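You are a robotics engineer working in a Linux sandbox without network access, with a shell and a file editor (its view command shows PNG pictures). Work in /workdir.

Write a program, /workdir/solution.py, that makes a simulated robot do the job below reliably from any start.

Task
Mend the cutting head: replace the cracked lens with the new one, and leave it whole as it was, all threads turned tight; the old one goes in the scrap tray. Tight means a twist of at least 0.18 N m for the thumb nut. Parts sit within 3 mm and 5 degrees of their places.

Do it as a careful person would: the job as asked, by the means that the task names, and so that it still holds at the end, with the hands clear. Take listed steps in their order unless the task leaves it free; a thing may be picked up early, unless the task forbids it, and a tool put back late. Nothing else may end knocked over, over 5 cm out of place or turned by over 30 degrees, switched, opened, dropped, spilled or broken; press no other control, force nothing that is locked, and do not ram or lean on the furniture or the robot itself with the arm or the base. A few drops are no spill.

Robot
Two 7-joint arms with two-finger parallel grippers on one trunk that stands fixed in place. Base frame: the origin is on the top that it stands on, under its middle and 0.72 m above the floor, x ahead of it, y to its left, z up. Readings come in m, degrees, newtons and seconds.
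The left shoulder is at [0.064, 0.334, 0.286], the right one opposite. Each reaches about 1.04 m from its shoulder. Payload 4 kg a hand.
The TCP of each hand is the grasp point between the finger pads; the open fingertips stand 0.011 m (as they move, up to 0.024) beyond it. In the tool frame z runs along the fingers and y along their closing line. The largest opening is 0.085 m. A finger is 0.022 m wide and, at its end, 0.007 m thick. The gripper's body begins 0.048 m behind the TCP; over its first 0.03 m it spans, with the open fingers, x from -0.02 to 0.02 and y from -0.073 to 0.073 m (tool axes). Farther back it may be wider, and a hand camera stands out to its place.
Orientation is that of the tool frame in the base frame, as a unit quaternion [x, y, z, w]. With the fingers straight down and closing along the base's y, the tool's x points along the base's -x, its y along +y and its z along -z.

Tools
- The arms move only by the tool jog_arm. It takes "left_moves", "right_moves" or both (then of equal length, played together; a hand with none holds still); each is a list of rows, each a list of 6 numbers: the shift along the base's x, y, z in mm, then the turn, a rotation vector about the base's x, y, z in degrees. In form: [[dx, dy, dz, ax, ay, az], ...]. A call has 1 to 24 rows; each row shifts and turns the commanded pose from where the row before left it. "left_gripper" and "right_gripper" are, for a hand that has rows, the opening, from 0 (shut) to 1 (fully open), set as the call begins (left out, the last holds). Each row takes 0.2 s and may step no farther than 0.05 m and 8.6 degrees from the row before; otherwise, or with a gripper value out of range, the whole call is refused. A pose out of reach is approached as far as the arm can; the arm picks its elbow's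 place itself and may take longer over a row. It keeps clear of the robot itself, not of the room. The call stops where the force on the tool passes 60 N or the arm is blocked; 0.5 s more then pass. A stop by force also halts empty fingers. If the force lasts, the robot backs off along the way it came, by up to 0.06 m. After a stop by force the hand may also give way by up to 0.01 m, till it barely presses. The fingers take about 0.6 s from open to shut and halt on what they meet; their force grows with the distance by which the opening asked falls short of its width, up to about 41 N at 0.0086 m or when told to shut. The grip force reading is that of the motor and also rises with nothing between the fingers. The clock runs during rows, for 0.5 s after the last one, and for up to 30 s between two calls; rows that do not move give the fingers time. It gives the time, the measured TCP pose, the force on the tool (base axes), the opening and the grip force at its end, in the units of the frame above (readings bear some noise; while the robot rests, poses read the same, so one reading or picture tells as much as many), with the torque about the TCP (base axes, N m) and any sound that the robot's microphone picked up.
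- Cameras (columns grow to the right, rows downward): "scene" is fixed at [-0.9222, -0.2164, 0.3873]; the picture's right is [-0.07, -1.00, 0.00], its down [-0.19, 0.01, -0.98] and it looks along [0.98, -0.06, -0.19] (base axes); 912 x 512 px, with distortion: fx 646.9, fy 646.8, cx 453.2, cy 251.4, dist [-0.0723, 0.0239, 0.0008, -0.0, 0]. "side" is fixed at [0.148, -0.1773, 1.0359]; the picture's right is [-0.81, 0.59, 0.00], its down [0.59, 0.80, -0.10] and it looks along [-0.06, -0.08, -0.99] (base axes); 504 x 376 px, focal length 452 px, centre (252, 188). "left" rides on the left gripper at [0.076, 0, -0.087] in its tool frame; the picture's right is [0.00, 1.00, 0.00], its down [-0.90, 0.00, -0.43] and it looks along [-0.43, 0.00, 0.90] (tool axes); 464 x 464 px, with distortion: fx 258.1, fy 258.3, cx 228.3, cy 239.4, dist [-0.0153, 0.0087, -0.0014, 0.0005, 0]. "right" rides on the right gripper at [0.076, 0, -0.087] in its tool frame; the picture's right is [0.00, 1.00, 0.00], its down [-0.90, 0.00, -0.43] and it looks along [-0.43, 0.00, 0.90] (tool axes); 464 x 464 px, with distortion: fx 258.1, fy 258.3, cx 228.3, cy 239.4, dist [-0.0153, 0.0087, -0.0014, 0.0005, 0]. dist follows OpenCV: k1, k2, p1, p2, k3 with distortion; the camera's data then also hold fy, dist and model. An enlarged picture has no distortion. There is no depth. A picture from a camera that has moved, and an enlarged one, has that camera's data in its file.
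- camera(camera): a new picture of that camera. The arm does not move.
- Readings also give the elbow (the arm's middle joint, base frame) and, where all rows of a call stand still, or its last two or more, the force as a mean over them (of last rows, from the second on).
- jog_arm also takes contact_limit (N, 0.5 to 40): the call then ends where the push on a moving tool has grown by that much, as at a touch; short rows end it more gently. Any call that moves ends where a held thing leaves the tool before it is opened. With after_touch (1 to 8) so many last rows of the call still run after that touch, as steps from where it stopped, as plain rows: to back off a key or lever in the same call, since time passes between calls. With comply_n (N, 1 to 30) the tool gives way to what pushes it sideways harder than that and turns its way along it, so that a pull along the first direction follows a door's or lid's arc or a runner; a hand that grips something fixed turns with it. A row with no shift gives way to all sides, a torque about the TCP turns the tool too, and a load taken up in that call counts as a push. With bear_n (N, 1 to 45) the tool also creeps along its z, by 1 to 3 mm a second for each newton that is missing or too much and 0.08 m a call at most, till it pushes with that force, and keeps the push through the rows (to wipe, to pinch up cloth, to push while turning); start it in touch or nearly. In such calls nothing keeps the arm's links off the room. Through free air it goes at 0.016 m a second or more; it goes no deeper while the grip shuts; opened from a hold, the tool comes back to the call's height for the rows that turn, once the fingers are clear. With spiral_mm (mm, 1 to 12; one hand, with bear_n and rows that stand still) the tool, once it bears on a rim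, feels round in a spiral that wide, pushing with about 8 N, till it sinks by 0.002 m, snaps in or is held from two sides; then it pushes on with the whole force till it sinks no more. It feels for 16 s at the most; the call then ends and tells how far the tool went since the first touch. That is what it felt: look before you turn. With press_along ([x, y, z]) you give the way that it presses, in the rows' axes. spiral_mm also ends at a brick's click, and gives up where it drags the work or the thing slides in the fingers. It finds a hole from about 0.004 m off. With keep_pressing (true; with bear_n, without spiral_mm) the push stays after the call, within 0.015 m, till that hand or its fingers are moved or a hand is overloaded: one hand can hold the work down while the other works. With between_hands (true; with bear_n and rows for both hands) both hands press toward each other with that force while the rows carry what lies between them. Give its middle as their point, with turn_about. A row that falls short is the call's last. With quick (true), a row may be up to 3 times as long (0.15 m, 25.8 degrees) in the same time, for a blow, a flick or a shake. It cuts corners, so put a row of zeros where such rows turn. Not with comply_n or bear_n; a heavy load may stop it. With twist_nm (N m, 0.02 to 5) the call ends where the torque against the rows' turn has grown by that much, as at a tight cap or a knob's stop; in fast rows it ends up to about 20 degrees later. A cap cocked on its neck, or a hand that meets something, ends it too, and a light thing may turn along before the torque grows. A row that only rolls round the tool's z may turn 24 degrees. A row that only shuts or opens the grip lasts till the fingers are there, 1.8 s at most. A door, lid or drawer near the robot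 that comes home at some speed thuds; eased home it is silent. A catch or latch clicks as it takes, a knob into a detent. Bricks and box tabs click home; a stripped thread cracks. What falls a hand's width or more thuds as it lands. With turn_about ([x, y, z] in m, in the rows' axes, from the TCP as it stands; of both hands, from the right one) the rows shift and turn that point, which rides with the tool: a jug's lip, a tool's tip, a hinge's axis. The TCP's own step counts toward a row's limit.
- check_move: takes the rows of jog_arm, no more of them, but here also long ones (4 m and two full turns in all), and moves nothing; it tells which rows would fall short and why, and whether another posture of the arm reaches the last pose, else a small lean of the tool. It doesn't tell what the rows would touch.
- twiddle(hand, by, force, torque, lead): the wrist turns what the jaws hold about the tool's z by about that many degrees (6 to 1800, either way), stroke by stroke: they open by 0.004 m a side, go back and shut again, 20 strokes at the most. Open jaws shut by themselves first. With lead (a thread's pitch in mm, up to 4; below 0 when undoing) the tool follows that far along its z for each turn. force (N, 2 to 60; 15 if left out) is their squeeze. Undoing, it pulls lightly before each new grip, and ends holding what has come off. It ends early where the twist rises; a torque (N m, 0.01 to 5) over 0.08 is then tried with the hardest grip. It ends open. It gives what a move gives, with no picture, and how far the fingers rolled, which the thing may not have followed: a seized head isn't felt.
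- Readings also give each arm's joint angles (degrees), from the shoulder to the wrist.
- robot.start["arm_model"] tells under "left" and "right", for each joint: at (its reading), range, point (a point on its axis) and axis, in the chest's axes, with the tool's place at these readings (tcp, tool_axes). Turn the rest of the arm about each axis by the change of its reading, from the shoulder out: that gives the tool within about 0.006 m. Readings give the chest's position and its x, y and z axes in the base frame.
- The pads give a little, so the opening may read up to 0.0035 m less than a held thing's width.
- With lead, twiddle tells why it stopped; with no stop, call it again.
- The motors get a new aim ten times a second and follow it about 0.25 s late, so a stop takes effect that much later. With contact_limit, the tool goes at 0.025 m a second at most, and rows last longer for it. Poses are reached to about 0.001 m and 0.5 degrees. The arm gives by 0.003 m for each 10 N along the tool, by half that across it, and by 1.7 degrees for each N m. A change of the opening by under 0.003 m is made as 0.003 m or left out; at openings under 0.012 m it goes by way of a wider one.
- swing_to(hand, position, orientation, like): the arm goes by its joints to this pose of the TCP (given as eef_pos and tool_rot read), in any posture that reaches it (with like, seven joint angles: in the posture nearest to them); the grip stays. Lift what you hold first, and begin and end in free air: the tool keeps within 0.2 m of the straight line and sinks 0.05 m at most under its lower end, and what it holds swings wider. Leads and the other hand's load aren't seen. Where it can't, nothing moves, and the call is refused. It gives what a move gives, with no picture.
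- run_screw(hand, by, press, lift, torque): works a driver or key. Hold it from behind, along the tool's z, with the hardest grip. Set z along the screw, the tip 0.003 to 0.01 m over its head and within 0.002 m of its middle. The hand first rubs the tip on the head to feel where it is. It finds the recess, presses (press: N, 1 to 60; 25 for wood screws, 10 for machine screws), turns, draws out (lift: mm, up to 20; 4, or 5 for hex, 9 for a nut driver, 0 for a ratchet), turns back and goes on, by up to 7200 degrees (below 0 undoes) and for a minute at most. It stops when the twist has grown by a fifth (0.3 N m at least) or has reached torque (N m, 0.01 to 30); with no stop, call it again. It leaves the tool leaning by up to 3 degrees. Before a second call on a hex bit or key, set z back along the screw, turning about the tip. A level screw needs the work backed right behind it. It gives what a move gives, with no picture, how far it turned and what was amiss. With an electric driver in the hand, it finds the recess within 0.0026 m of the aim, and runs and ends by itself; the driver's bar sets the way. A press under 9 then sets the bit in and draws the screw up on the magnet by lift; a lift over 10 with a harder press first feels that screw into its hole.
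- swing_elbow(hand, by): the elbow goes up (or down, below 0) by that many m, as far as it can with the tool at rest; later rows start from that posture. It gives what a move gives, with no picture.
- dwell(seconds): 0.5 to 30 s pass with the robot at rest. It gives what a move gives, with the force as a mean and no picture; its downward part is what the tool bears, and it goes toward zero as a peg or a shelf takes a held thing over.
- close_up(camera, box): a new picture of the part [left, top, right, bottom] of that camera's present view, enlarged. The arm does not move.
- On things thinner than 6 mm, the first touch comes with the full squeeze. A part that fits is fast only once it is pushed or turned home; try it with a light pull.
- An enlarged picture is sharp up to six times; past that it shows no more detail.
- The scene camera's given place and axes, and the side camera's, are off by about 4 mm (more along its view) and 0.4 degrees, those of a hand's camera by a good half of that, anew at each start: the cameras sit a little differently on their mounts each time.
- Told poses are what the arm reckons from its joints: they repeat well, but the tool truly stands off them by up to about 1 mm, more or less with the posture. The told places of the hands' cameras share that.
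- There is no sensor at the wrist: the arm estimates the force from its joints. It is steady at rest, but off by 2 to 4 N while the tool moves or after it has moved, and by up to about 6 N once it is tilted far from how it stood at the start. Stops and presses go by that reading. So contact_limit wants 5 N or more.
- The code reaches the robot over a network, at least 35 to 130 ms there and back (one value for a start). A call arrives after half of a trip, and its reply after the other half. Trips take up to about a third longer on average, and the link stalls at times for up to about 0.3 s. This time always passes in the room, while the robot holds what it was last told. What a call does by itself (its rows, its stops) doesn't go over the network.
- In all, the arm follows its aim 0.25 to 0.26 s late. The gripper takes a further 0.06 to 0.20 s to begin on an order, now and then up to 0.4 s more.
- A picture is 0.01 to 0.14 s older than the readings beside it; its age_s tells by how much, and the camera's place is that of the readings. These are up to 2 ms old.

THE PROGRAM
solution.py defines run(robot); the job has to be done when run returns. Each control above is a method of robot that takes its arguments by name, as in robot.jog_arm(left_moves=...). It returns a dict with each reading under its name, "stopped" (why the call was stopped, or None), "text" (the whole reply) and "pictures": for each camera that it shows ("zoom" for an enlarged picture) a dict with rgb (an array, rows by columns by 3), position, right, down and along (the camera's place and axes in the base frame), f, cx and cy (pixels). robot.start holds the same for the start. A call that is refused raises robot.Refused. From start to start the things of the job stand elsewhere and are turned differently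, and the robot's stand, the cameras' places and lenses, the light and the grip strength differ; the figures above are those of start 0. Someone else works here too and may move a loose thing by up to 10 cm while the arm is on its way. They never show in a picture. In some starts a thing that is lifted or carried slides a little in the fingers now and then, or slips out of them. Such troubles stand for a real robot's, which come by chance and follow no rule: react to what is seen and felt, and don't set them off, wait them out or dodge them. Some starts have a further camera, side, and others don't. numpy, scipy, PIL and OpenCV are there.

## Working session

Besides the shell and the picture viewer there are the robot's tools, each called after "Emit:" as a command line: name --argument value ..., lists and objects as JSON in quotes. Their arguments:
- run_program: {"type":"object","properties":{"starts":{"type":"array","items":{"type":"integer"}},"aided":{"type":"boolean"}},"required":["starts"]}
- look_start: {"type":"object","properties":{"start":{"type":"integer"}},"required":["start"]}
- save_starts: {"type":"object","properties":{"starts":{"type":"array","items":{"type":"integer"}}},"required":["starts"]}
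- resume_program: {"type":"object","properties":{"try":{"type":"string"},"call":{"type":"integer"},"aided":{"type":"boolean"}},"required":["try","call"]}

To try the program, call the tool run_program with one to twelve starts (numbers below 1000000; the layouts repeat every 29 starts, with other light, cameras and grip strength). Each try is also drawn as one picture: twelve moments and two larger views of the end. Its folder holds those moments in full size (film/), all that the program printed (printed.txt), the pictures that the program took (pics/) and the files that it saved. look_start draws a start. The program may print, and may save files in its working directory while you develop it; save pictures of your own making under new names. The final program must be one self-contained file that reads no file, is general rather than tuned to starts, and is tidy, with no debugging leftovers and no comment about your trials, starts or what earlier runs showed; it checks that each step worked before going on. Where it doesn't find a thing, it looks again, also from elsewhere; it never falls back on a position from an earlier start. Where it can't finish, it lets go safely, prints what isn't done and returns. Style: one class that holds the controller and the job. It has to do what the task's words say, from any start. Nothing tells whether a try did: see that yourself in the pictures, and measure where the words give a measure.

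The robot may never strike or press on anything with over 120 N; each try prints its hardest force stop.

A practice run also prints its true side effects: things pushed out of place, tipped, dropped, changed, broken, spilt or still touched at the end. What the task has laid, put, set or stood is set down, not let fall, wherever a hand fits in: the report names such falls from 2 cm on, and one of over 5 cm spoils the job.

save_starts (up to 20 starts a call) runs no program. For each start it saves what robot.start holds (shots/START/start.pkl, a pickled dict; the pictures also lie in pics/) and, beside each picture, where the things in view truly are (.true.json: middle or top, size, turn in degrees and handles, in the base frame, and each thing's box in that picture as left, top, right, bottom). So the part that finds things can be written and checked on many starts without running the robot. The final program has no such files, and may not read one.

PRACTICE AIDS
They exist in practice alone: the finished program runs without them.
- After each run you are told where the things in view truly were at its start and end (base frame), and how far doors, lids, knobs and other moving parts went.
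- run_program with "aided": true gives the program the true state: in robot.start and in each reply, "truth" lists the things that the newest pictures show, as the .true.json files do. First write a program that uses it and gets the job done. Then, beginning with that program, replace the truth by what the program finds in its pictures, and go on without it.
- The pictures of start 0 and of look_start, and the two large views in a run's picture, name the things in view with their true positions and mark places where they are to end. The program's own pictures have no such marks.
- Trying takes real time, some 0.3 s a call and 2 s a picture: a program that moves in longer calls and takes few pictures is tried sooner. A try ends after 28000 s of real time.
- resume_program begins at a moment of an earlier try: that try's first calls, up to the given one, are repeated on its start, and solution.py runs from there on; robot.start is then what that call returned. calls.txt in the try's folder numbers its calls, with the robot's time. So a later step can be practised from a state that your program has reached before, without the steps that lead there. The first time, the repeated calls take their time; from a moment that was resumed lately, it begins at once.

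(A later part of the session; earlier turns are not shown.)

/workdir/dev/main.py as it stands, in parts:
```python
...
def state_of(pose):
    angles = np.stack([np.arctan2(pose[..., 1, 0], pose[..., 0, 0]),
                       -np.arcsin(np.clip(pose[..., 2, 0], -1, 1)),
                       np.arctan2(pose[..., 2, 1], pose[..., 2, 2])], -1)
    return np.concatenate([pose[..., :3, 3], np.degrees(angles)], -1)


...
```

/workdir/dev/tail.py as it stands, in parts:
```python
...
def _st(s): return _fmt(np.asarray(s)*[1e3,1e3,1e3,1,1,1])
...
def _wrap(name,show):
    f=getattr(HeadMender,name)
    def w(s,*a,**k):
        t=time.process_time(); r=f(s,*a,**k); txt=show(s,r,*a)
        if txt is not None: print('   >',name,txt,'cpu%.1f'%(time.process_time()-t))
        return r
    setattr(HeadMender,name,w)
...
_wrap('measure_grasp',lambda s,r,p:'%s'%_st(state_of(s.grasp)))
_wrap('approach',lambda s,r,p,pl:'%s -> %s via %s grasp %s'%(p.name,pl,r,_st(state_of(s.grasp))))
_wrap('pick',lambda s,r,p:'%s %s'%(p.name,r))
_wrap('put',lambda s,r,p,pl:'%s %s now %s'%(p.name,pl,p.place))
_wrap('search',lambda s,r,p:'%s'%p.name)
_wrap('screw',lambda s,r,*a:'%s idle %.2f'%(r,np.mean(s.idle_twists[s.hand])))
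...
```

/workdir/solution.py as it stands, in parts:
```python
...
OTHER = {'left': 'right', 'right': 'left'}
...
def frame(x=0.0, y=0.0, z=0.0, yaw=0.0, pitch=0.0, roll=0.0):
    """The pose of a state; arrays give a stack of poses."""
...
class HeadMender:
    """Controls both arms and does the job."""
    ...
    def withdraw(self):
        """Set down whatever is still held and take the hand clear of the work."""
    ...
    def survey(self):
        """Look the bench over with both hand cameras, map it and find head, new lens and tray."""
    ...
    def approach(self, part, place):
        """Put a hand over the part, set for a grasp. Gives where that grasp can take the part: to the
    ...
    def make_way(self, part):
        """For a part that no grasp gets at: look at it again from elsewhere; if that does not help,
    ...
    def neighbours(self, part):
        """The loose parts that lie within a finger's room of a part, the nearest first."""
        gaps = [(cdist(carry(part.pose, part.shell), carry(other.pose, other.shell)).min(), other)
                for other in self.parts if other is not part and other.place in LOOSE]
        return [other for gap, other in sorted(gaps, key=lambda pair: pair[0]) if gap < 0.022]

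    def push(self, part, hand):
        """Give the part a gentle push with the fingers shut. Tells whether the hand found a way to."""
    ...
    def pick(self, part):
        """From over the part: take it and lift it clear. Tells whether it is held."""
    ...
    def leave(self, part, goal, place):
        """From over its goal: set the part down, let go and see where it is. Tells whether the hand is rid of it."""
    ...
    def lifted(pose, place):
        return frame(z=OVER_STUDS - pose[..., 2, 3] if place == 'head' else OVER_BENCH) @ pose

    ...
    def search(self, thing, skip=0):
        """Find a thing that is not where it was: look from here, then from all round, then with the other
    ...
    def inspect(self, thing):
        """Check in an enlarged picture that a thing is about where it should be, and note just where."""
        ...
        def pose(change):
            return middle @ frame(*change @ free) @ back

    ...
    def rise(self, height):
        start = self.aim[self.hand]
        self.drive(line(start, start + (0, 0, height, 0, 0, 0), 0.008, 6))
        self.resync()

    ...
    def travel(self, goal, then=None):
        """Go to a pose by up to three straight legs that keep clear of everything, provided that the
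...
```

```bash
cd /workdir/dev; sed -n 900,1200p main.py
```

```text
            return [(('black', HEAD_TOP - 0.004, lambda x, y: np.hypot(x - STUD, y) < 0.011, 0, 0.95),
                     ('black', HEAD_TOP - 0.004, lambda x, y: np.hypot(x + STUD, y) < 0.011, 0, 0.95),
                     ('copper', 0.09, lambda x, y: np.hypot(x, y) < 0.008, 0, 0.8),
                     ('silver', 0.084, lambda x, y: outside(PLATE, x, y) < 0, 0, 0.6),
                     ('green', 0, lambda x, y: np.abs(np.hypot(x, 1.3 * y) - 0.09) < 0.012, 0, 0.4))]

        def marks(outline, core=0.0):
            def body(x, y):
                return (outside(outline, x, y) < 0) & (np.hypot(x, y) >= core)

            def around(x, y):
                return np.abs(outside(outline, x, y) - 0.011) < 0.007

            colour, height = thing.colour, thing.middle[2]
            return (colour, height, body, 0, 1), (colour, height, around, 1, 0), ('green', height, around, -1, 0.6)

        if thing.outline == PLATE:
            return [marks(PLATE, 0.014), marks((0.05, 0.007, 0.002))]
        return [marks(np.add(thing.outline, 0.007 if thing is self.tray else 0))]

    def candidates(self, thing, picture, floor):
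        """Poses at which the picture looks like the thing, the likeliest first: on the bench, or with a
        higher floor, on the head."""
        step = 0.003
        looks = self.looks(thing)
        reach = np.arange(-1.2, 1.2, step / picture['position'][2]) * picture['position'][2]
        x, y = np.meshgrid(*(reach + middle for middle in picture['position'][:2]), indexing='ij')
        spots = np.stack([x, y, 0 * x + floor], -1)
        layers = [sample(self.mask(picture, mark[0]), project(picture, spots + (0, 0, mark[1]))) for mark in looks[0]]
        u, v = np.mgrid[-35:36, -35:36] * step
        best, best_yaw = np.zeros(x.shape), np.zeros(x.shape)
        for yaw, marks in itertools.product(range(0, 180, 180 if thing.is_nut else 6), looks):
            cos, sin = np.cos(np.radians(yaw)), np.sin(np.radians(yaw))
            score = 1
            for layer, (_, _, region, worst, enough) in zip(layers, marks):
                kernel = region(cos * u + sin * v, cos * v - sin * u).astype(np.float32)
                share = cv2.filter2D(layer, -1, kernel / kernel.sum())
                score = score * np.clip((share - worst) / (enough - worst), 0, 1)
            best_yaw[score > best] = yaw
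            best = np.maximum(best, score)
        if floor:
            best[np.linalg.norm(spots[..., :2] - self.head.pose[:2, 3], axis=-1) > 0.07] = 0
        elif thing.is_nut or thing is self.covers[-1]:
            best[look_up(np.maximum(self.terrain(without=self.head), 1 - self.bench), spots) > 0.1] = 0
        if thing.is_nut:
            best[project(picture, spots)[..., 1] > picture['cy'] + FINGERS_IN_VIEW * picture['f']] = 0
        for _ in range(5):
            at = np.unravel_index(best.argmax(), best.shape)
            if best[at] < 0.35:
                return
            yield frame(*spots[at], best_yaw[at])
            best[np.hypot(x - x[at], y - y[at]) < max(thing.outline[0], 0.02)] = 0

    def guesses(self, thing, picture, spot):
        """The ways in which a thing seen at a spot may rest: upright, a nut on its side or its knob too,
        and a plate on edge, where only its upper side may have shown."""
        eye, yaw = picture['position'], state_of(spot)[3]
        ray = carry(spot, [thing.middle])[0] - eye
        floor = spot[2, 3] or min(look_up(self.solids(), spot[:3, 3]), 0.015) * (thing.seat is not None)
        rests = [(yaw, 0, 0)]
        if thing.is_nut:
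            rests += [(0, 180, 0), *itertools.product(range(0, 360, 20), (90, NUT_SLOPE), (0,))]
        elif thing.seat is not None and self.hand:
            tilts = (90, NOZZLE_SLOPE)[:len(thing.pieces)]
            rests += itertools.product((yaw, yaw + 180), tilts, (0, PLATE[1]))
        for yaw, tilt, aside in rests:
            pose = frame(z=floor, yaw=yaw) @ self.stance(thing, tilt)
            shown = carry(pose, [thing.middle + (0, aside, 0)])[0]
            yield frame(*eye + ray * (shown[2] - eye[2]) / ray[2] - shown) @ pose

    def find(self, thing, picture, least_quality):
        """Look for a thing in a picture, and make sure of it in an enlarged one. The crack shows from
        one side only, so a lens without one may still pass for the old lens in a doubtful sighting."""
        twins = [carry(other.pose, [other.middle])[0] - picture['position'] for other in self.parts
                 if other is not thing and other.colour == thing.colour and other.place in ('head', *LOOSE)]

        def is_twin(pose):
            ray = carry(pose, [thing.middle])[0] - picture['position']
            return any(np.linalg.norm(np.cross(twin, ray)) < 0.015 * np.linalg.norm(ray) for twin in twins)

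        for floor in (0, THREAD_TOP, thing.seat[2, 3]) if thing.seat is not None and self.hand else (0,):
            for spot in itertools.filterfalse(is_twin, self.candidates(thing, picture, floor)):
                guesses = np.array(list(self.guesses(thing, picture, spot)))
                close = self.zoom(picture['hand'], np.vstack(carry(guesses, thing.shell)))
                groups = np.split(guesses, [1] if thing.outline == PLATE and len(guesses) > 1 else [])
                pose, quality = max((self.locate(thing, close, group) for group in groups), key=lambda fit: fit[1])
                if quality < least_quality or is_twin(pose):
                    continue
                if thing is self.new_lens and self.cracked(close, pose):
                    continue
                if thing is self.old_lens and least_quality >= SURE and not self.cracked(close, pose):
                    continue
                if look_up(self.relief, carry(pose, [thing.middle])[0]) > 0:
                    self.clear_map(thing, pose)
                if thing.pose is not None and np.linalg.norm((pose - thing.pose)[:3, 3]) > 0.02:
                    thing.misses = 0
                self.note(thing, pose)
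                return True
        return False

    def note(self, thing, pose):
        """Record the pose in which a thing was seen, and what place that is."""
        thing.pose, points = pose, carry(pose, thing.shell)
        upright = pose[2, 2] > np.cos(np.radians(4))
        thing.place = 'bench' if upright and pose[2, 3] < 0.003 else 'astray'
        if thing.seat is not None and self.tray.place:
            x, y, z = carry(np.linalg.inv(self.tray.pose), points).T
            if outside(TRAY, x, y).max() < 0.003 and z.max() < 0.04:
                thing.place = 'tray'
        if thing.seat is not None and self.head.place:
            seat = self.head.pose @ thing.seat
            x, y, z = pose[:3, 3] - seat[:3, 3]
            in_line = thing.is_nut or abs(pose[:3, 0] @ seat[:3, 1]) < 0.08
            if upright and in_line and np.hypot(x, y) < 0.006 and abs(z) < (0.01 if thing.is_nut else 0.003):
                thing.place, thing.pose = 'head', seat

    def search(self, thing, skip=0):
        """Find a thing that is not where it was: look from here, then from all round, then with the other
        hand, leaving out the first views if asked. A doubtful sighting counts only in the second round."""
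        last = thing.pose[:3, 3] * (1, 1, 0)
        if thing.seat is not None and np.linalg.norm(last - self.head.pose[:3, 3]) < 0.06 and not skip:
            thing.place, thing.pose = 'head', self.head.pose @ thing.seat
            if self.inspect(thing) and thing.place == 'head':
                return
        thing.place = None
        hands = (self.hand,) if self.held else (self.hand, OTHER[self.hand])
        for hand, least_quality in itertools.product(hands, (ROUGH,) if thing is self.tray else (SURE, DOUBTFUL)):
            self.take_turn(hand, self.head.pose)
            views = [None, *self.views(last, 0.2, 0.06, 0.04), *self.views(last, 0.33, 0.08, 0.04),
                     *(self.station(hand, number) for number in range(len(STATIONS)))]
            for view in views[skip:]:
                if (view is None or self.travel(view)) and self.find(thing, self.look(hand), least_quality):
                    return
                self.still_held()
        raise RuntimeError(f'the {thing.name} is nowhere to be seen')

    def views(self, point, height, ahead, spacing):
        """Up to three poses of the hand, turned far apart, that show a point ahead of the fingers."""
        shifts = spacing * np.arange(-4, 5)
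        x, y, yaw = combinations(shifts, shifts, self.bearing(self.hand, point) + np.arange(-135, 136, 15))
        poses = frame(point[0] + x, point[1] + y, height, yaw)
        off = np.linalg.norm(carry(np.linalg.inv(poses), [point])[:, 0, :2] - (ahead, 0), axis=1)
        good = self.in_reach(self.hand, poses, 0.006) & (off < 4 * spacing)
        good[good] = self.clearance(poses[good], self.moving_points(), widen(self.terrain(), 0.02)) > 0.01
        if not good.any():
            return []
        low, high = yaw[good].min(), yaw[good].max()
        middle, spread = (low + high) / 2, min((high - low) / 2, 80)
        return [poses[good][np.argmin(np.abs(yaw[good] - middle - turn) + 12 * off[good] / spacing)]
                for turn in (spread, 0, -spread)]

    def inspect(self, thing):
        """Check in an enlarged picture that a thing is about where it should be, and note just where."""
        picture = self.zoom(self.hand, carry(thing.pose, thing.shell))
        pose, quality = self.locate(thing, picture, [thing.pose])
        thing.place = None
        if quality > (0.25 if thing is self.tray else DOUBTFUL):
            self.note(thing, pose)
        return thing.place is not None

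    def in_place(self, thing, tolerance):
        before = carry(thing.pose, thing.shell)
        return self.inspect(thing) and np.abs(carry(thing.pose, thing.shell) - before).max() < tolerance

    def locate(self, thing, picture, guesses):
        """The best fit of a thing that rests as one of the guesses does, and its quality. A part that
        fits badly so may lie at another slant."""
        fits = []
        shifts = frame(np.array([0, -0.005, 0.005] if thing.outline == PLATE else [0]))
        for guess in np.concatenate([guess @ shifts for guess in guesses]):
            grounded = carry(guess, thing.shell)[:, 2].min() < 0.016
            height_known = grounded and (picture['hand'] in self.camera_error or thing.outline != PLATE)
            freedom = (0.005, 0.005, 0 if height_known else 0.005, 10, 0, 0)
            pose, quality = self.fit(thing, picture, guess, freedom, level=True)
            quality *= 0.5 + 0.5 * self.has_colour(thing, picture, pose)
            fits.append((frame(z=grounded * (guess[2, 3] - pose[2, 3])) @ pose, quality, grounded))
        level, level_quality, grounded = max(fits, key=lambda fit: fit[1])
        best, best_quality = level, level_quality
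        slants = ((0, 0), (15, 0), (-15, 0), (0, 20), (0, -20)) if thing.seat is not None and self.hand else ()
        for pitch, roll in slants:
            if best_quality > (0.78 if thing.is_nut else 0.85):
                break
            guess = level @ frame(*thing.middle, 0, pitch, roll) @ frame(*-thing.middle)
            pose, quality = self.fit(thing, picture, guess, (0.02, 0.02, 0.02, 20, 20, 20))
            heights = carry(pose, thing.shell)[:, 2]
            raised = (heights - carry(level, thing.shell)[:, 2]).max() > 0.004 or thing.is_nut or not grounded
            if quality > max(best_quality, level_quality + 0.12, 0.62) and raised and self.supported(thing, pose):
                best, best_quality = frame(z=max(-heights.min(), 0)) @ pose, quality
        if thing.is_nut:
            best_quality = (best_quality + self.contrast(thing, picture, best)) / 2
        return best, best_quality * (self.supported(thing, best) and self.has_colour(thing, picture, best))

    def flanks(self, thing, picture, pose, distance):
        """Pixels at a distance within and without a thing's contour."""
        points, ways = self.contour(thing, pose, picture)
        pixels = project(picture, carry(pose, points))
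        along = project(picture, carry(pose, points + 1e-4 * ways)) - pixels
        across = along[:, ::-1] * (-1, 1) / (np.linalg.norm(along, axis=1, keepdims=True) + 1e-12)
        across *= distance * picture['f'] / np.linalg.norm(pose[:3, 3] - picture['position'])
        return np.stack([pixels - across, pixels + across])

    def contrast(self, nut, picture, pose):
        """The share of a nut's contour that is sharply darker within than without, as a shadow's is not."""
        within, without = sample(picture['hsv'][..., 2], self.flanks(nut, picture, pose, 0.0008))
        return (without > 1.5 * within).mean()

    def supported(self, thing, pose):
        """Whether a thing in this pose neither sinks into the bench or the head nor floats in the air."""
        points = carry(pose, thing.shell)
        inner = (points + points.mean(0)) / 2
        sunk = np.median(look_up(self.solids(without=thing), inner) - inner[:, 2])
        below = look_up(widen(self.terrain(without=thing), 0.015), points)
        return points[:, 2].min() > -0.006 and sunk < 0.002 and (points[:, 2] - below).min() < 0.008

    def has_colour(self, thing, picture, pose):
        """Whether the picture shows the thing's colour just within its contour, and the nozzle's cone in copper."""
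        if thing is self.covers[-1]:
            cone = project(picture, carry(pose, [prism(CONE_TIP, 0.027, 0.031)]))
            if not sample(self.mask(picture, 'copper'), cone).any():
                return False
        return sample(self.mask(picture, thing.colour), self.flanks(thing, picture, pose, 0.002))[0].mean() > 0.2

    def measure_head(self):
        """Look at the head's top plate from three sides. That gives its pose as this arm reckons it,
        and how far the camera sits off its told place."""
        plates = [part for part in self.parts if part.place == 'head' and not part.is_nut]
        if not plates:
            return
        plate = plates[-1]
        rows, seen, yaws = [], [], []
        for view in self.views(plate.pose[:3, 3], 0.175, 0.02, 0.015):
            if self.travel(view):
                self.look(self.hand)
                picture = self.zoom(self.hand, carry(plate.pose, plate.shell))
                pose, quality = max((self.fit(plate, picture, plate.pose @ frame(x), (0.005, 0.005, 0.005, 4, 0, 0))
                                     for x in (0, -0.005, 0.005)), key=lambda fit: fit[1])
                if quality > 0.5:
                    rows.append(np.c_[np.eye(3)[:, :2], -picture['hand_axes']])
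                    seen.append(pose[:3, 3] - plate.seat[:3, 3])
                    yaws.append(state_of(np.linalg.inv(self.head.pose) @ pose)[3])
        if len(rows) < 2:
            raise RuntimeError('the head could not be measured')
        rows.append(0.1 * np.eye(5)[2:])
        answer = np.linalg.lstsq(np.vstack(rows), np.concatenate(seen + [np.zeros(3)]), rcond=None)[0]
        self.camera_error[self.hand] = self.camera_error.get(self.hand, 0) + answer[2:]
        self.head.pose = frame(*answer[:2], 0, state_of(self.head.pose)[3] + np.median(yaws))
        self.head_measured_by = self.hand
        for part in self.parts:
            if part.place == 'head':
                part.pose = self.head.pose @ part.seat

    def measure_grasp(self, part):
        """See how the part really lies between the fingers; it may have slid."""
        hand = frame(*self.measured(self.hand))
        expected = hand @ np.linalg.inv(self.planned_grasp)
        picture = self.zoom(self.hand, carry(expected, part.shell))
        tries = [(expected, (0.003, 0.001, 0.0003, 1, 0, 0))]
        tries += [(expected @ frame(x, 0, z, 0, pitch), (0.005, 0.001, 0.005, 1, 8, 0))
                  for x, z, pitch in itertools.product((0, -0.006, 0.006), (0, -0.005), (0, -10, 10))]
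        best = 0.3
        for guess, freedom in tries:
            pose, quality = self.fit(part, picture, guess, freedom)
            slide = np.linalg.norm(carry(pose, [part.middle]) - carry(expected, [part.middle]))
            if quality > best + 0.08 and slide < 0.012:
                best, self.grasp = quality, np.linalg.inv(pose) @ hand
            if best > (0.6 if part.is_nut else 0.7):
                return

    def cracked(self, picture, pose):
        """The cracked glass is dark against its mount; the new one is bright."""
        def brightness(*radii):
            points = np.stack([rim((radius,) * 3, self.old_lens.height, radius / 6)[0] for radius in radii])
            return np.median(sample(picture['rgb'], project(picture, carry(pose, points)))[..., 0])
        return brightness(0.003, 0.005) < 0.72 * brightness(0.0155, 0.0165)

    def contour(self, thing, pose, picture):
        """The edges by which a thing is measured, in its own frame, and the way they run: the silhouette of
        a nut or the tray; of a plate, the face that is up, with its holes and cone."""
        if thing.outline != PLATE:
            points, ways = silhouette(picture, pose, thing.pieces)
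            if thing is self.held:
                aside = np.abs(carry(np.linalg.inv(self.grasp), points)[:, 1])
                return points[aside < aside.max() - 0.0023], ways[aside < aside.max() - 0.0023]
            return points, ways
        if abs(pose[2, 1]) > 0.75:
            side = np.column_stack(combinations((-0.0445, 0.0445), np.sign(pose[2, 1]) * PLATE[1], (0, thing.height)))
            points, ways = silhouette(picture, pose, [side])
            outer, outer_ways = silhouette(picture, pose, thing.pieces)
            cone = outer[:, 2] > thing.height + 0.001
            return np.vstack([points, outer[cone]]), np.vstack([ways, outer_ways[cone]])
        circles = [(CONE, 0)] if thing.colour == 'silver' else []
        if thing is not self.head and thing.place != 'head':
            circles += [(HOLE, STUD), (HOLE, -STUD)]
        edges = [rim(PLATE, thing.height)]
        for circle, x in circles:
            points, normals = rim(circle, thing.height, circle[0] / 3)
            edges.append((points + (x, 0, 0), -normals))
        points, normals = map(np.vstack, zip(*edges))
        return points, np.cross((0, 0, 1), normals)

    def fit(self, thing, picture, guess, freedom, level=False):
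```

```bash
cd /workdir/dev; sed -n 1200,1480p main.py
```

```text
    def fit(self, thing, picture, guess, freedom, level=False):
        """Move a thing's contour onto the edges in a picture. `freedom` tells how far each of its six
        coordinates may be off, in its own axes or in level ones. Gives the pose and its quality: the share
        of the contour that lies on edges, judged more strictly for a plate on edge, which shows so few."""
        plate = thing.outline == PLATE
        image = picture['rgb'] if plate else cv2.GaussianBlur(self.mask(picture, thing.colour), (0, 0), 1.5)
        toppled = guess[2, 2] < 0.66
        if toppled and thing.colour == 'silver':
            image = np.dstack([image, 0.7 * self.mask(picture, 'copper')])
        scale = picture['f'] / np.linalg.norm(carry(guess, [(0, 0, thing.height)]) - picture['position'])
        middle = frame(*carry(guess, [thing.middle])[0]) if level else guess @ frame(*thing.middle)
        back = np.linalg.inv(middle) @ guess
        spins = thing.is_nut and abs(back[2, 2]) > 0.99
        freedom = np.multiply(freedom, (1, 1, 1, not spins, 1, 1))
        free = np.diag(freedom)[np.flatnonzero(freedom)]
        change = np.zeros(len(free))

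        def pose(change):
            return middle @ frame(*change @ free) @ back

        def pixels(change, offset=0):
            return project(picture, carry(pose(change), points + offset))

        def misses(change):
            return ((pixels(change) - edges) * across).sum(1)[found] / scale

        for reach in (0.007, 0.004, 0.002, 0.001):
            points, ways = self.contour(thing, pose(change), picture)
            along = pixels(change, 1e-4 * ways) - pixels(change)
            along /= np.linalg.norm(along, axis=1, keepdims=True) + 1e-12
            across = along[:, ::-1] * (-1, 1)
            edges, found = self.edges(image, pixels(change), along, across, max(4.0, reach * scale))
            change = least_squares(lambda change: np.r_[misses(change) * 5 / reach, 0.3 * change], change,
                                   loss='cauchy', max_nfev=12).x
        tolerance = max(0.0003 if plate and not toppled else 0.0007, 1.5 / scale) * (2 if thing is self.tray else 1)
        missed = 1 - (np.abs(misses(change)) < tolerance).sum() / len(points)
        return pose(change), 1 - missed * (1.4 if plate and toppled else 1)

    @staticmethod
    def edges(image, pixels, along, across, reach):
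        """From inside each contour point outward: the first strong change of colour, and whether there is one."""
        steps = np.arange(-reach, reach + 0.01, 0.5)
        probes = pixels[:, None] + steps[:, None] * across[:, None]
        profile = sum(sample(image, probes + k * along[:, None], cv2.BORDER_REPLICATE) for k in (-1, 0, 1)) / 3
        slope = np.linalg.norm(gaussian_filter1d(np.atleast_3d(profile), 1.6, axis=1, order=1, mode='nearest'), axis=2)
        before, here, after = slope[:, :-2], slope[:, 1:-1], slope[:, 2:]
        peaks = (here >= before) & (here > after) & (here > np.maximum(0.016, 0.45 * slope.max(1, keepdims=True)))
        first = np.arange(len(pixels)), peaks.argmax(1)
        curve = np.minimum(before[first] - 2 * here[first] + after[first], -1e-9)
        offset = steps[first[1] + 1] + np.clip(0.25 * (before[first] - after[first]) / curve, -0.5, 0.5)
        return pixels + offset[:, None] * across, peaks.any(1)

    # ---------------------------------------------------------------- gripping

    def grip(self, opening):
        self.drive([self.aim[self.hand]], **{self.hand + '_gripper': opening / FULL_OPENING})

    def take_hold(self, part):
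        self.grip(0)
        self.held = part
        return self.holding()

    def release(self, opening=OPENING):
        self.held = None
        self.grip(opening)

    def holding(self):
        """Whether the opening is as wide as the part that should be in it."""
        widths = (2 * KNOB[0], 2 * SHANK[0]) if self.held.is_nut else (2 * PLATE[1],)
        if abs(self.grasp[2, 1]) > 0.7:
            widths = (self.held.height,)
        return any(abs(self.reading[self.hand + '_width'] - width) < 0.0035 for width in widths)

    def still_held(self):
        """Tells whether the part is still in the fingers; if not, it is noted as lost near the hand."""
        if self.held and not self.holding():
            self.held.place, self.held.pose = None, self.held_pose()
            self.release()
        return self.held is not None

    def held_pose(self):
        return frame(*self.measured(self.hand)) @ np.linalg.inv(self.grasp)

    def moving_points(self):
        if self.held is None:
            return self.hand_model(self.reading[self.hand + '_width'])
        return np.vstack([self.hand_points, carry(np.linalg.inv(self.grasp), self.held.shell)])

    # ---------------------------------------------------------------- moving

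    def measured(self, hand):
        """The hand's state, its yaw counted the way in which the last joint is wound."""
        pose = frame(*self.reading[hand + '_eef_pos'])
        pose[:3, :3] = Rotation.from_quat(self.reading[hand + '_tool_rot']).as_matrix() * (1, -1, -1)
        state = state_of(pose)
        wound = self.bearing(hand, state) - SIDE[hand] * self.reading[hand + '_joint angles'][6]
        state[3] = wound + wrap(state[3] - wound)
        return state

    def unwound(self, pose):
        """The state of a pose, with the yaw that the working hand can turn to."""
        state = state_of(pose)
        state[3] = self.bearing(self.hand, pose[:3, 3] + WRIST * pose[:3, 2]) + self.wrist_turn(self.hand, pose)
        return state

    @staticmethod
    def station(hand, number):
        x, y, yaw = STATIONS[number]
        return frame(x, SIDE[hand] * y, STATION_HEIGHT, SIDE[hand] * yaw)

    def rows(self, hand, states):
        poses = frame(*np.vstack([self.aim[hand], states]).T)
        turns = Rotation.from_matrix(poses[1:, :3, :3] @ np.swapaxes(poses[:-1, :3, :3], 1, 2))
        return np.c_[1000 * np.diff(poses[:, :3, 3], axis=0), turns.as_rotvec(degrees=True)].tolist()

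    def move_both(self, goals):
        count = max(len(line(self.aim[hand], goal, 0.03, 8.4)) for hand, goal in goals.items())
        paths = {hand: self.rows(hand, np.linspace(self.aim[hand], goal, count + 1)[1:]) for hand, goal in goals.items()}
        for first in range(0, count, 24):
            moves = {hand + '_moves': rows[first:first + 24] for hand, rows in paths.items()}
            self.reading.update(self.robot.jog_arm(**moves))
            if self.reading['stopped']:
                raise RuntimeError('an arm was stopped while looking round')
        self.aim = {hand: self.measured(hand) for hand in SIDE}

    def drive(self, states, **options):
        """Send the working hand through the states, one row each. Tells whether it was not stopped.
        A hand that has lost its part stays where it is till it lets go."""
        hand = self.hand
        for first in range(0, len(states), 24):
            if self.held and not self.holding():
                return False
            part = np.array(states[first:first + 24])
            self.reading.update(self.robot.jog_arm(**{hand + '_moves': self.rows(hand, part)}, **options))
            if 'out of reach' in self.reading['text']:
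                self.aim[hand] = self.measured(hand)
                return False
            if self.reading['stopped']:
                way = np.vstack([np.linspace(a, b, 20) for a, b in zip([self.aim[hand], *part], part)])
                self.aim[hand] = way[np.linalg.norm((way - self.measured(hand)) * np.repeat((1000, 1), 3), axis=1).argmin()]
                return False
            self.aim[hand] = part[-1]
        return True

    def resync(self):
        """In free air: draw the reckoned aim toward where the hand really stands."""
        self.aim[self.hand] = self.aim[self.hand] + 0.7 * (self.measured(self.hand) - self.aim[self.hand])

    def glide(self, pose):
        self.drive(line(self.aim[self.hand], self.unwound(pose), 0.012, 6))
        self.resync()

    def rise(self, height):
        start = self.aim[self.hand]
        self.drive(line(start, start + (0, 0, height, 0, 0, 0), 0.008, 6))
        self.resync()

    def align(self, pose, tolerance=0.0004):
        for _ in range(3):
            error = np.abs(self.measured(self.hand) - self.unwound(pose))
            if np.hypot(*error[:2]) < tolerance and error[2] < 0.0012 and error[3:].max() < 1500 * tolerance:
                return
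            self.glide(pose)

    def lower(self, pose, step, force=7):
        """Go down to a pose, but stop at a touch. Gives the height that is left."""
        goal = self.unwound(pose)
        left = np.inf
        for _ in range(4):
            free = self.drive(line(self.aim[self.hand], goal, step, 6), contact_limit=force)
            before, left = left, self.measured(self.hand)[2] - goal[2]
            if free or left < 0.002 or before - left < 0.0007 or self.held and not self.holding():
                break
        return left

    def first_short(self, states):
        """The first of the states that the robot says it would not reach, or None."""
        text = self.robot.check_move(**{self.hand + '_moves': self.rows(self.hand, states[:24])})['text']
        if 'fall short' not in text:
            return None
        return int(re.search(r'fall short\D*(\d+)', text).group(1)) - 1

    def travel(self, goal, then=None):
        """Go to a pose by up to three straight legs that keep clear of everything, provided that the
        pose `then` is in reach from there. Tells whether there was such a way."""
        self.raise_elbow()
        start, end = self.aim[self.hand], self.unwound(goal)
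        places = [middle + shift for middle in (start[:2], end[:2], (start[:2] + end[:2]) / 2)
                  for shift in ((0, 0), *rim((0.07,) * 3, spacing=1)[0][:, :2])]
        nodes = np.array([start, end] + [(*place, z, *turn) for place in places for turn in (start[3:], end[3:])
                                         for z in (max(start[2], end[2]), 0.2, 0.345)])
        costs = cdist(*[nodes * np.repeat((1, 0.001), 3)] * 2) + 0.03 * (1 - np.eye(len(nodes)))
        weighed = np.eye(len(nodes), dtype=bool)
        points, tight = self.moving_points(), self.terrain()
        roomy = np.maximum(widen(tight, 0.012), widen(tight * (tight > 0.13) * (tight < POST), 0.035)) + 0.008
        refusals = 0
        while refusals < 8:
            totals = costs[0][:, None] + costs + costs[:, 1]
            route = (0, *np.unravel_index(totals.argmin(), totals.shape), 1)
            legs = [leg for leg in zip(route, route[1:]) if leg[0] != leg[1]]
            if np.isinf(totals.min()):
                break
            leg = next((leg for leg in (legs[-1], *legs) if not weighed[leg]), None)
            if leg:
                costs[leg] += self.toll(*nodes[list(leg)], points, tight, roomy)
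                weighed[leg] = True
                continue
            checks = [np.linspace(*nodes[list(leg)], 7)[1:] for leg in legs]
            short = self.first_short(np.vstack(checks + ([] if then is None else [self.unwound(then)])))
            if short is None:
                return self.follow([nodes[leg[1]] for leg in legs])
            if short >= 6 * len(legs):
                break
            costs[legs[short // 6]] = np.inf
            refusals += 1
        return False

    def toll(self, start, end, points, tight, roomy):
        """What a leg costs beyond its length: a little where it is cramped, all where it is blocked."""
        poses = frame(*line(start, end, 0.012, 6).T)
        if not self.in_reach(self.hand, poses).all():
            return np.inf
        if np.allclose(start[[0, 1, 3]], end[[0, 1, 3]]) and end[2] > start[2]:
            return 0
        cramped = poses[self.clearance(poses, points, roomy) < 0]
        return np.inf if (self.clearance(cramped, points, tight) < 0.003).any() else 0.04 * len(cramped)

    def follow(self, corners):
        states = []
        for start, end in zip([self.aim[self.hand], *corners], corners):
            states += [*line(start, end, 0.02 if self.held else 0.03, 8), end]
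        if not self.drive(states[:-1]) and self.reading['stopped'] and (self.held is None or self.holding()):
            raise RuntimeError('the arm met something on its way')
        self.resync()
        return True

    def raise_elbow(self):
        """The elbow sinks sideways as the hand rolls to and fro; bring it back up."""
        if abs(self.reading[self.hand + '_joint angles'][2]) > 55:
            self.reading.update(self.robot.swing_elbow(hand=self.hand, by=0.2))

    def take_turn(self, hand, work):
        """Make this hand the working one. The other arm folds back, leaning away from the work."""
        idle = OTHER[hand]
        facing = np.clip(-SIDE[idle] * self.bearing(idle, work[:3, 3]), -25, 40)
        near = np.linalg.norm(work[:2, 3] - self.shoulder[idle][:2]) < 0.18
        if hand == self.hand and not (near and abs(facing - self.folded[idle]) > 10):
            return
        if self.hand and not self.travel(self.station(self.hand, 0)):
            raise RuntimeError('the arm finds no way back')
        joints = (FOLDED + (facing, 0, 0, 0, 0, 0, 0)).tolist()
        self.swing(idle, self.forward(idle, joints), joints)
        self.folded[idle] = facing
        if self.folded.pop(hand, None) is not None:
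            self.swing(hand, self.station(hand, 0), self.rest[hand])
        self.hand = hand
        self.grip(OPENING)

    def swing(self, hand, pose, joints):
        orientation = Rotation.from_matrix(pose[:3, :3] * (1, -1, -1)).as_quat()
        self.reading.update(self.robot.swing_to(hand=hand, position=pose[:3, 3].tolist(),
                                                orientation=orientation.tolist(), like=list(joints)))
        self.aim[hand] = self.measured(hand)
        if self.reading['stopped']:
            raise RuntimeError(f'the {hand} arm was stopped in its swing')

    def forward(self, hand, joints):
        """The hand's pose at these joint angles."""
        model = self.robot.start['arm_model'][hand]
        pose = frame(*self.chest)
        for angle, rest, point, axis in zip(joints, model['at'], np.array(model['point']), np.array(model['axis'])):
            turn = np.eye(4)
            turn[:3, :3] = Rotation.from_rotvec(axis * (angle - rest), degrees=True).as_matrix()
            pose = pose @ frame(*point) @ turn @ frame(*-point)
        tool = frame(*model['tcp'])
        tool[:3, :3] = np.transpose(model['tool_axes']) * (1, -1, -1)
        return pose @ tool


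def run(robot):
    HeadMender(robot).mend()
```

```bash
cd /workdir/dev; python3 - <<'E'
s=open('tail.py').read()
s=s.replace("(p.name,pl,r,_st(state_of(s.grasp))))","(p.name,pl,r,_st(state_of(s.grasp)) if r else ''))")
s=s.replace("_wrap('search',","_wrap('push',lambda s,r,p,h:'%s %s %s'%(p.name,h,r))\n_wrap('search',")
open('tail.py','w').write(s)
E
python3 res.py 022_start140 279 only
```

```text
[('cracked lens', 'head'), ('new lens', 'bench'), ('spacer plate', 'head'), ('window cell', 'head'), ('nozzle block', 'head'), ('first thumb nut', 'bench'), ('second thumb nut', None)]
```

Emit:
resume_program --try "022_start140" --call 279 --aided true

```text
start 140: the program ran to its end; ended at 389 s after 9 calls; force stops 0; side effects: none; picture: runs/024_start140/film.png
truly, at the start (base frame, m): new lens middle [0.03, -0.104, 0.006], turned 134.0 degrees; spacer plate middle [0.177, -0.276, 0.053], turned -45.0 degrees; window cell middle [0.177, -0.276, 0.064], turned -45.0 degrees; nozzle block middle [0.177, -0.276, 0.086], turned -45.0 degrees; thumb nut middle [0.153, -0.252, 0.101], turned -45.0 degrees; thumb nut middle [0.201, -0.3, 0.101], turned -45.0 degrees; cracked lens middle [0.177, -0.276, 0.042], turned -45.0 degrees; scrap top [0.252, -0.472, 0.004], turned -67.0 degrees; leaflet middle [0.388, -0.096, 0.133], turned -49.0 degrees; scrap tray middle [0.252, -0.472, 0.015], turned -67.0 degrees
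truly, at the end (base frame, m): new lens middle [0.03, -0.104, 0.006], turned 134.0 degrees; spacer plate middle [0.177, -0.276, 0.053], turned -45.0 degrees; window cell middle [0.177, -0.276, 0.064], turned -45.0 degrees; nozzle block middle [0.177, -0.276, 0.087], turned -45.0 degrees; thumb nut middle [0.238, -0.2, 0.018], turned -136.0 degrees; thumb nut middle [0.176, -0.15, 0.018], turned -147.0 degrees; cracked lens middle [0.177, -0.276, 0.042], turned -45.0 degrees; scrap top [0.252, -0.472, 0.004], turned -67.0 degrees
Not done: the new lens is not on the head; the first thumb nut is not on the head; the second thumb nut is not on the head; the first thumb nut is not tightened; the cracked lens is not in the scrap tray.
```

```bash
cd /workdir; cat runs/024_start140/log.txt | cut -c1-220; ls runs/024_start140 runs/023*; grep -n "^#27[0-9]\|^#28[0-9]" -A2 runs/022_start140/log.txt | cut -c1-200 | head -80
```

```text
#1 378s l grip<release [175.2 -149.3 42.5 -75.3 0.4 0.3] F [-2.3 1.4 1.3] T0.00 w44.3 j3,7 [1 -1]  
#2 pic 3 left look<search
#3 pic 4 left zoom<find
   > locate p4 second thumb nut [175.7 -150.2 -0.0 0.0 -0.0 0.0] q0.99 TRUE [176 -150] z0 yaw-147 tilt0 cpu1.0
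   > search second thumb nut cpu1.2
#4 380s l grip<release [175.2 -149.3 42.5 -75.3 0.4 0.3] F [-2.3 1.4 1.2] T0.00 w44.3 j3,7 [1 -1]  
#5 384s l rise<withdraw [175.6 -149.8 157.9 -75.2 0.4 0.3] F [-2.4 2.5 -1.2] T-0.06 w44.3 j3,7 [0 -1]  
#7 389s l follow<travel [339.2 240.6 398.4 -9.6 0.1 -0.2] F [-3.4 1.4 2.0] T0.03 w44.3 j3,7 [22 -10]  
Not done: the new lens is not on the head; the first thumb nut is not on the head; the second thumb nut is not on the head; the first thumb nut is not tightened; the cracked lens is not in the scrap tray.
runs/023_start140:
calls.txt
film
film.png
log.txt
pics
printed.txt
solution.py

runs/024_start140:
calls.txt
film
film.png
log.txt
map1.png
pics
printed.txt
solution.py
213:#271 363s l turn<unscrew [200.4 -299.8 134.5 73.0 -0.3 -0.2] F [0.2 4.2 1.5] T0.11 w25.9 j3,7 [36 -136]  
214:#272 364s l comes_free<unscrew [199.6 -300.4 137.8 72.8 -0.3 -0.2] F [-1.6 1.6 0.8] T0.14 w25.9 j3,7 [36 -136]  
215:#273 365s l rise<pick [200.2 -299.8 154.4 72.8 -0.2 -0.1] F [-5.1 2.1 1.4] T0.10 w25.9 j3,7 [36 -136]  
216-   > pick second thumb nut True cpu0.3
217:#275 371s l follow<travel [174.4 -151.1 99.3 -74.9 -0.2 -0.0] F [-4.3 2.3 1.6] T0.04 w25.9 j3,7 [1 -1]  
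218:#276 372s l glide<align [174.7 -150.3 99.1 -74.7 -0.2 -0.0] F [-1.9 0.8 1.3] T0.04 w25.9 j3,7 [1 -1]  
219:#277 372s l glide<align [174.6 -150.4 99.2 -74.8 -0.2 -0.0] F [-2.0 0.7 1.2] T0.04 w25.9 j3,7 [1 -1]  
220:#278 373s l glide<align [175.2 -149.5 100.1 -74.7 -0.2 -0.0] F [-2.7 -0.1 0.3] T0.04 w25.9 j3,7 [1 -1]  
221:#279 375s l lower<set_down [175.2 -149.5 71.1 -75.3 0.2 0.0] F [-2.0 1.1 0.2] T0.13 w0.0 j3,7 [1 -0] STOP stopped in row 7 (left hand): the held thing left the tool; the commanded pose is now the 
222:#280 376s l grip<release [175.1 -149.4 70.9 -75.3 0.2 0.0] F [-2.3 1.0 0.1] T0.12 w44.3 j3,7 [1 -0]  
223-   > put second thumb nut bench now None cpu0.2
224:#281 pic 17 left look<search
225:#282 pic 18 left zoom<find
226-   > locate p18 second thumb nut [224.5 -185.9 35.0 180.0 0.0 180.0] q0.76 TRUE [224 -186] z0 yaw-101 tilt180 cpu1.6
227-   > search second thumb nut cpu1.9
--
229:#284 382s l follow<travel [183.9 -185.1 199.9 2.9 -0.1 -0.2] F [-2.0 3.3 1.8] T-0.02 w44.3 j3,7 [22 -69]  
230:#285 pic 19 left look<search
231:#286 pic 20 left zoom<find
232-   > locate p20 second thumb nut [140.8 -223.3 21.2 -43.7 74.5 0.0] q0.00 TRUE [224 -186] z0 yaw-101 tilt180 cpu2.7
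233:#287 pic 21 left zoom<find
234-   > locate p21 second thumb nut [229.7 -311.9 21.2 133.7 74.5 0.0] q0.00 TRUE [239 -200] z0 yaw-139 tilt0 cpu2.8
235:#288 pic 22 left zoom<find
236-   > locate p22 second thumb nut [225.1 -186.8 35.0 180.0 0.0 180.0] q0.60 TRUE [224 -186] z0 yaw-101 tilt180 cpu2.9
237-   > search second thumb nut cpu8.8
```

```bash
cd /workdir; cat runs/023_start140/log.txt | cut -c1-220; cat runs/023_start140/calls.txt | tail -12; tail -12 runs/024_start140/calls.txt; sed -n 270,283p runs/022_start140/calls.txt | cut -c1-200
```

```text
#1 376s l grip<release [175.2 -149.3 70.8 -75.2 0.2 0.0] F [-2.4 1.1 0.1] T0.12 w44.3 j3,7 [1 -0]  
#2 pic 3 left look<search
#3 pic 4 left zoom<find
   > locate p4 second thumb nut [224.6 -186.2 35.0 180.0 0.0 180.0] q0.74 TRUE [224 -186] z0 yaw-101 tilt180 cpu1.2
   > search second thumb nut cpu1.4
Traceback (most recent call last):
  File "solution.py", line 1537, in run
    try: m.mend(); _map(m,'map1.png')
         ~~~~~~^^
  File "solution.py", line 243, in mend
    self.bring(part, 'bench')
    ~~~~~~~~~~^^^^^^^^^^^^^^^
  File "solution.py", line 1551, in <lambda>
    HeadMender.bring=lambda s,p,pl:None if (_S['building'] and pl=='bench') or (_S['only'] and (p.name!=_S['only'] or (not _S['building'] and pl=='head'))) else _b(s,p,pl)
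                                                                                                                                                                 ~~^^^^^^^^
  File "solution.py", line 322, in bring
    stop = self.approach(part, place)
  File "solution.py", line 1510, in w
    t=time.process_time(); r=f(s,*a,**k); txt=show(s,r,*a)
                                              ~~~~^^^^^^^^
  File "solution.py", line 1523, in <lambda>
    _wrap('approach',lambda s,r,p,pl:'%s -> %s via %s grasp %s'%(p.name,pl,r,_st(state_of(s.grasp))))
                                                                                 ~~~~~~~~^^^^^^^^^
  File "solution.py", line 83, in state_of
    angles = np.stack([np.arctan2(pose[..., 1, 0], pose[..., 0, 0]),
                                  ~~~~^^^^^^^^^^^
TypeError: 'NoneType' object is not subscriptable

273 365.3 s jog_arm
274 365.6 s check_move
275 370.8 s jog_arm
276 371.6 s jog_arm
277 372.5 s jog_arm
278 373.3 s jog_arm
279 375.0 s jog_arm
280 375.1 s camera
281 375.2 s camera
282 376.5 s jog_arm
283 376.6 s camera
284 376.9 s close_up
277 372.5 s jog_arm
278 373.3 s jog_arm
279 376.3 s jog_arm
280 376.4 s camera
281 376.6 s camera
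282 377.8 s jog_arm
283 378.0 s camera
284 378.2 s close_up
285 380.1 s jog_arm
286 383.9 s jog_arm
287 384.1 s check_move
288 388.9 s jog_arm
270 358.9 s check_move
271 362.9 s jog_arm
272 364.1 s jog_arm
273 365.3 s jog_arm
274 365.6 s check_move
275 370.8 s jog_arm
276 371.6 s jog_arm
277 372.5 s jog_arm
278 373.3 s jog_arm
279 375.0 s jog_arm
280 376.4 s jog_arm
281 376.6 s camera
282 377.0 s close_up
283 379.1 s check_move
```

```bash
cd /workdir/dev; python3 res.py 022_start140 280 only
```

```text
[('cracked lens', 'head'), ('new lens', 'bench'), ('spacer plate', 'head'), ('window cell', 'head'), ('nozzle block', 'head'), ('first thumb nut', 'bench'), ('second thumb nut', None)]
```

Emit:
resume_program --try "022_start140" --call 280 --aided true

```text
start 140: the program ran to its end; ended at 389 s after 9 calls; force stops 0; side effects: none; picture: runs/025_start140/film.png
truly, at the start (base frame, m): new lens middle [0.03, -0.104, 0.006], turned 134.0 degrees; spacer plate middle [0.177, -0.276, 0.053], turned -45.0 degrees; window cell middle [0.177, -0.276, 0.064], turned -45.0 degrees; nozzle block middle [0.177, -0.276, 0.086], turned -45.0 degrees; thumb nut middle [0.153, -0.252, 0.101], turned -45.0 degrees; thumb nut middle [0.201, -0.3, 0.101], turned -45.0 degrees; cracked lens middle [0.177, -0.276, 0.042], turned -45.0 degrees; scrap top [0.252, -0.472, 0.004], turned -67.0 degrees; leaflet middle [0.388, -0.096, 0.133], turned -49.0 degrees; scrap tray middle [0.252, -0.472, 0.015], turned -67.0 degrees
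truly, at the end (base frame, m): new lens middle [0.03, -0.104, 0.006], turned 134.0 degrees; spacer plate middle [0.177, -0.276, 0.053], turned -45.0 degrees; window cell middle [0.177, -0.276, 0.064], turned -45.0 degrees; nozzle block middle [0.177, -0.276, 0.087], turned -45.0 degrees; thumb nut middle [0.238, -0.2, 0.018], turned -136.0 degrees; thumb nut middle [0.176, -0.15, 0.018], turned -147.0 degrees; cracked lens middle [0.177, -0.276, 0.042], turned -45.0 degrees; scrap top [0.252, -0.472, 0.004], turned -67.0 degrees
Not done: the new lens is not on the head; the first thumb nut is not on the head; the second thumb nut is not on the head; the first thumb nut is not tightened; the cracked lens is not in the scrap tray.
```

```bash
cd /workdir/dev; python3 res.py 022_start140 280 only; cat >> ../solution.py <<'E'

def _mend(s):
    s.survey()
    try:
        n=s.nuts[1]; s.search(n); s.rise(0.06)
        s.inspect(s.nuts[0])
        for part in (n, s.new_lens):
            s.push(part,s.hand) or s.push(part,OTHER[s.hand]); s.search(part,skip=1)
        # stand the nut right beside the other one
        assert s.approach(n,'bench') and s.pick(n)
        goal=s.nuts[0].pose@frame(0.0,0.0,0)
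        goal=frame(goal[0,3]-0.029,goal[1,3],0,0)
        assert s.travel(s.lifted(goal,'bench')@s.grasp,goal@s.grasp)
        s.leave(n,goal,'bench')
        print('neighbours',[o.name for o in s.neighbours(n)])
        n.misses=1; s.make_way(n)
    except RuntimeError as e: print('Stopped',e)
    s.withdraw()
HeadMender.mend=_mend
E
```

```text
[('cracked lens', 'head'), ('new lens', 'bench'), ('spacer plate', 'head'), ('window cell', 'head'), ('nozzle block', 'head'), ('first thumb nut', 'bench'), ('second thumb nut', None)]
```

Emit:
resume_program --try "022_start140" --call 280 --aided true

```text
start 140: the program ran to its end; ended at 460 s after 57 calls; force stops 0; side effects: ch nut1 is still touched; picture: runs/026_start140/film.png
truly, at the start (base frame, m): new lens middle [0.03, -0.104, 0.006], turned 134.0 degrees; spacer plate middle [0.177, -0.276, 0.053], turned -45.0 degrees; window cell middle [0.177, -0.276, 0.064], turned -45.0 degrees; nozzle block middle [0.177, -0.276, 0.086], turned -45.0 degrees; thumb nut middle [0.153, -0.252, 0.101], turned -45.0 degrees; thumb nut middle [0.201, -0.3, 0.101], turned -45.0 degrees; cracked lens middle [0.177, -0.276, 0.042], turned -45.0 degrees; scrap top [0.252, -0.472, 0.004], turned -67.0 degrees; leaflet middle [0.388, -0.096, 0.133], turned -49.0 degrees; scrap tray middle [0.252, -0.472, 0.015], turned -67.0 degrees
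truly, at the end (base frame, m): new lens middle [0.004, -0.144, 0.006], turned 132.0 degrees; spacer plate middle [0.177, -0.276, 0.053], turned -45.0 degrees; window cell middle [0.177, -0.276, 0.064], turned -45.0 degrees; nozzle block middle [0.177, -0.276, 0.087], turned -45.0 degrees; thumb nut middle [0.238, -0.2, 0.018], turned -136.0 degrees; thumb nut middle [0.113, -0.165, 0.073], turned -8.0 degrees; cracked lens middle [0.177, -0.276, 0.042], turned -45.0 degrees; scrap top [0.252, -0.472, 0.004], turned -67.0 degrees; leaflet middle [0.388, -0.096, 0.133], turned -49.0 degrees; scrap tray middle [0.252, -0.472, 0.015], turned -67.0 degrees; blue lead middle [-0.126, 0.111, 0.003]; purple lead middle [-0.182, 0.055, 0.003]; red lead middle [-0.239, -0.002, 0.003]
cent call last):
  File "solution.py", line 1538, in run
    try: m.mend(); _map(m,'map1.png')
         ~~~~~~^^
  File "solution.py", line 1565, in _mend
    assert s.travel(s.lifted(goal,'bench')@s.grasp,goal@s.grasp)
           ~~~~~~~~^^^^^^^^^^^^^^^^^^^^^^^^^^^^^^^^^^^^^^^^^^^^^
AssertionError

Not done: the new lens is not on the head; the first thumb nut is not on the head; the second thumb nut is not on the head; the first thumb nut is not tightened; the cracked lens is not in the scrap tray.
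```

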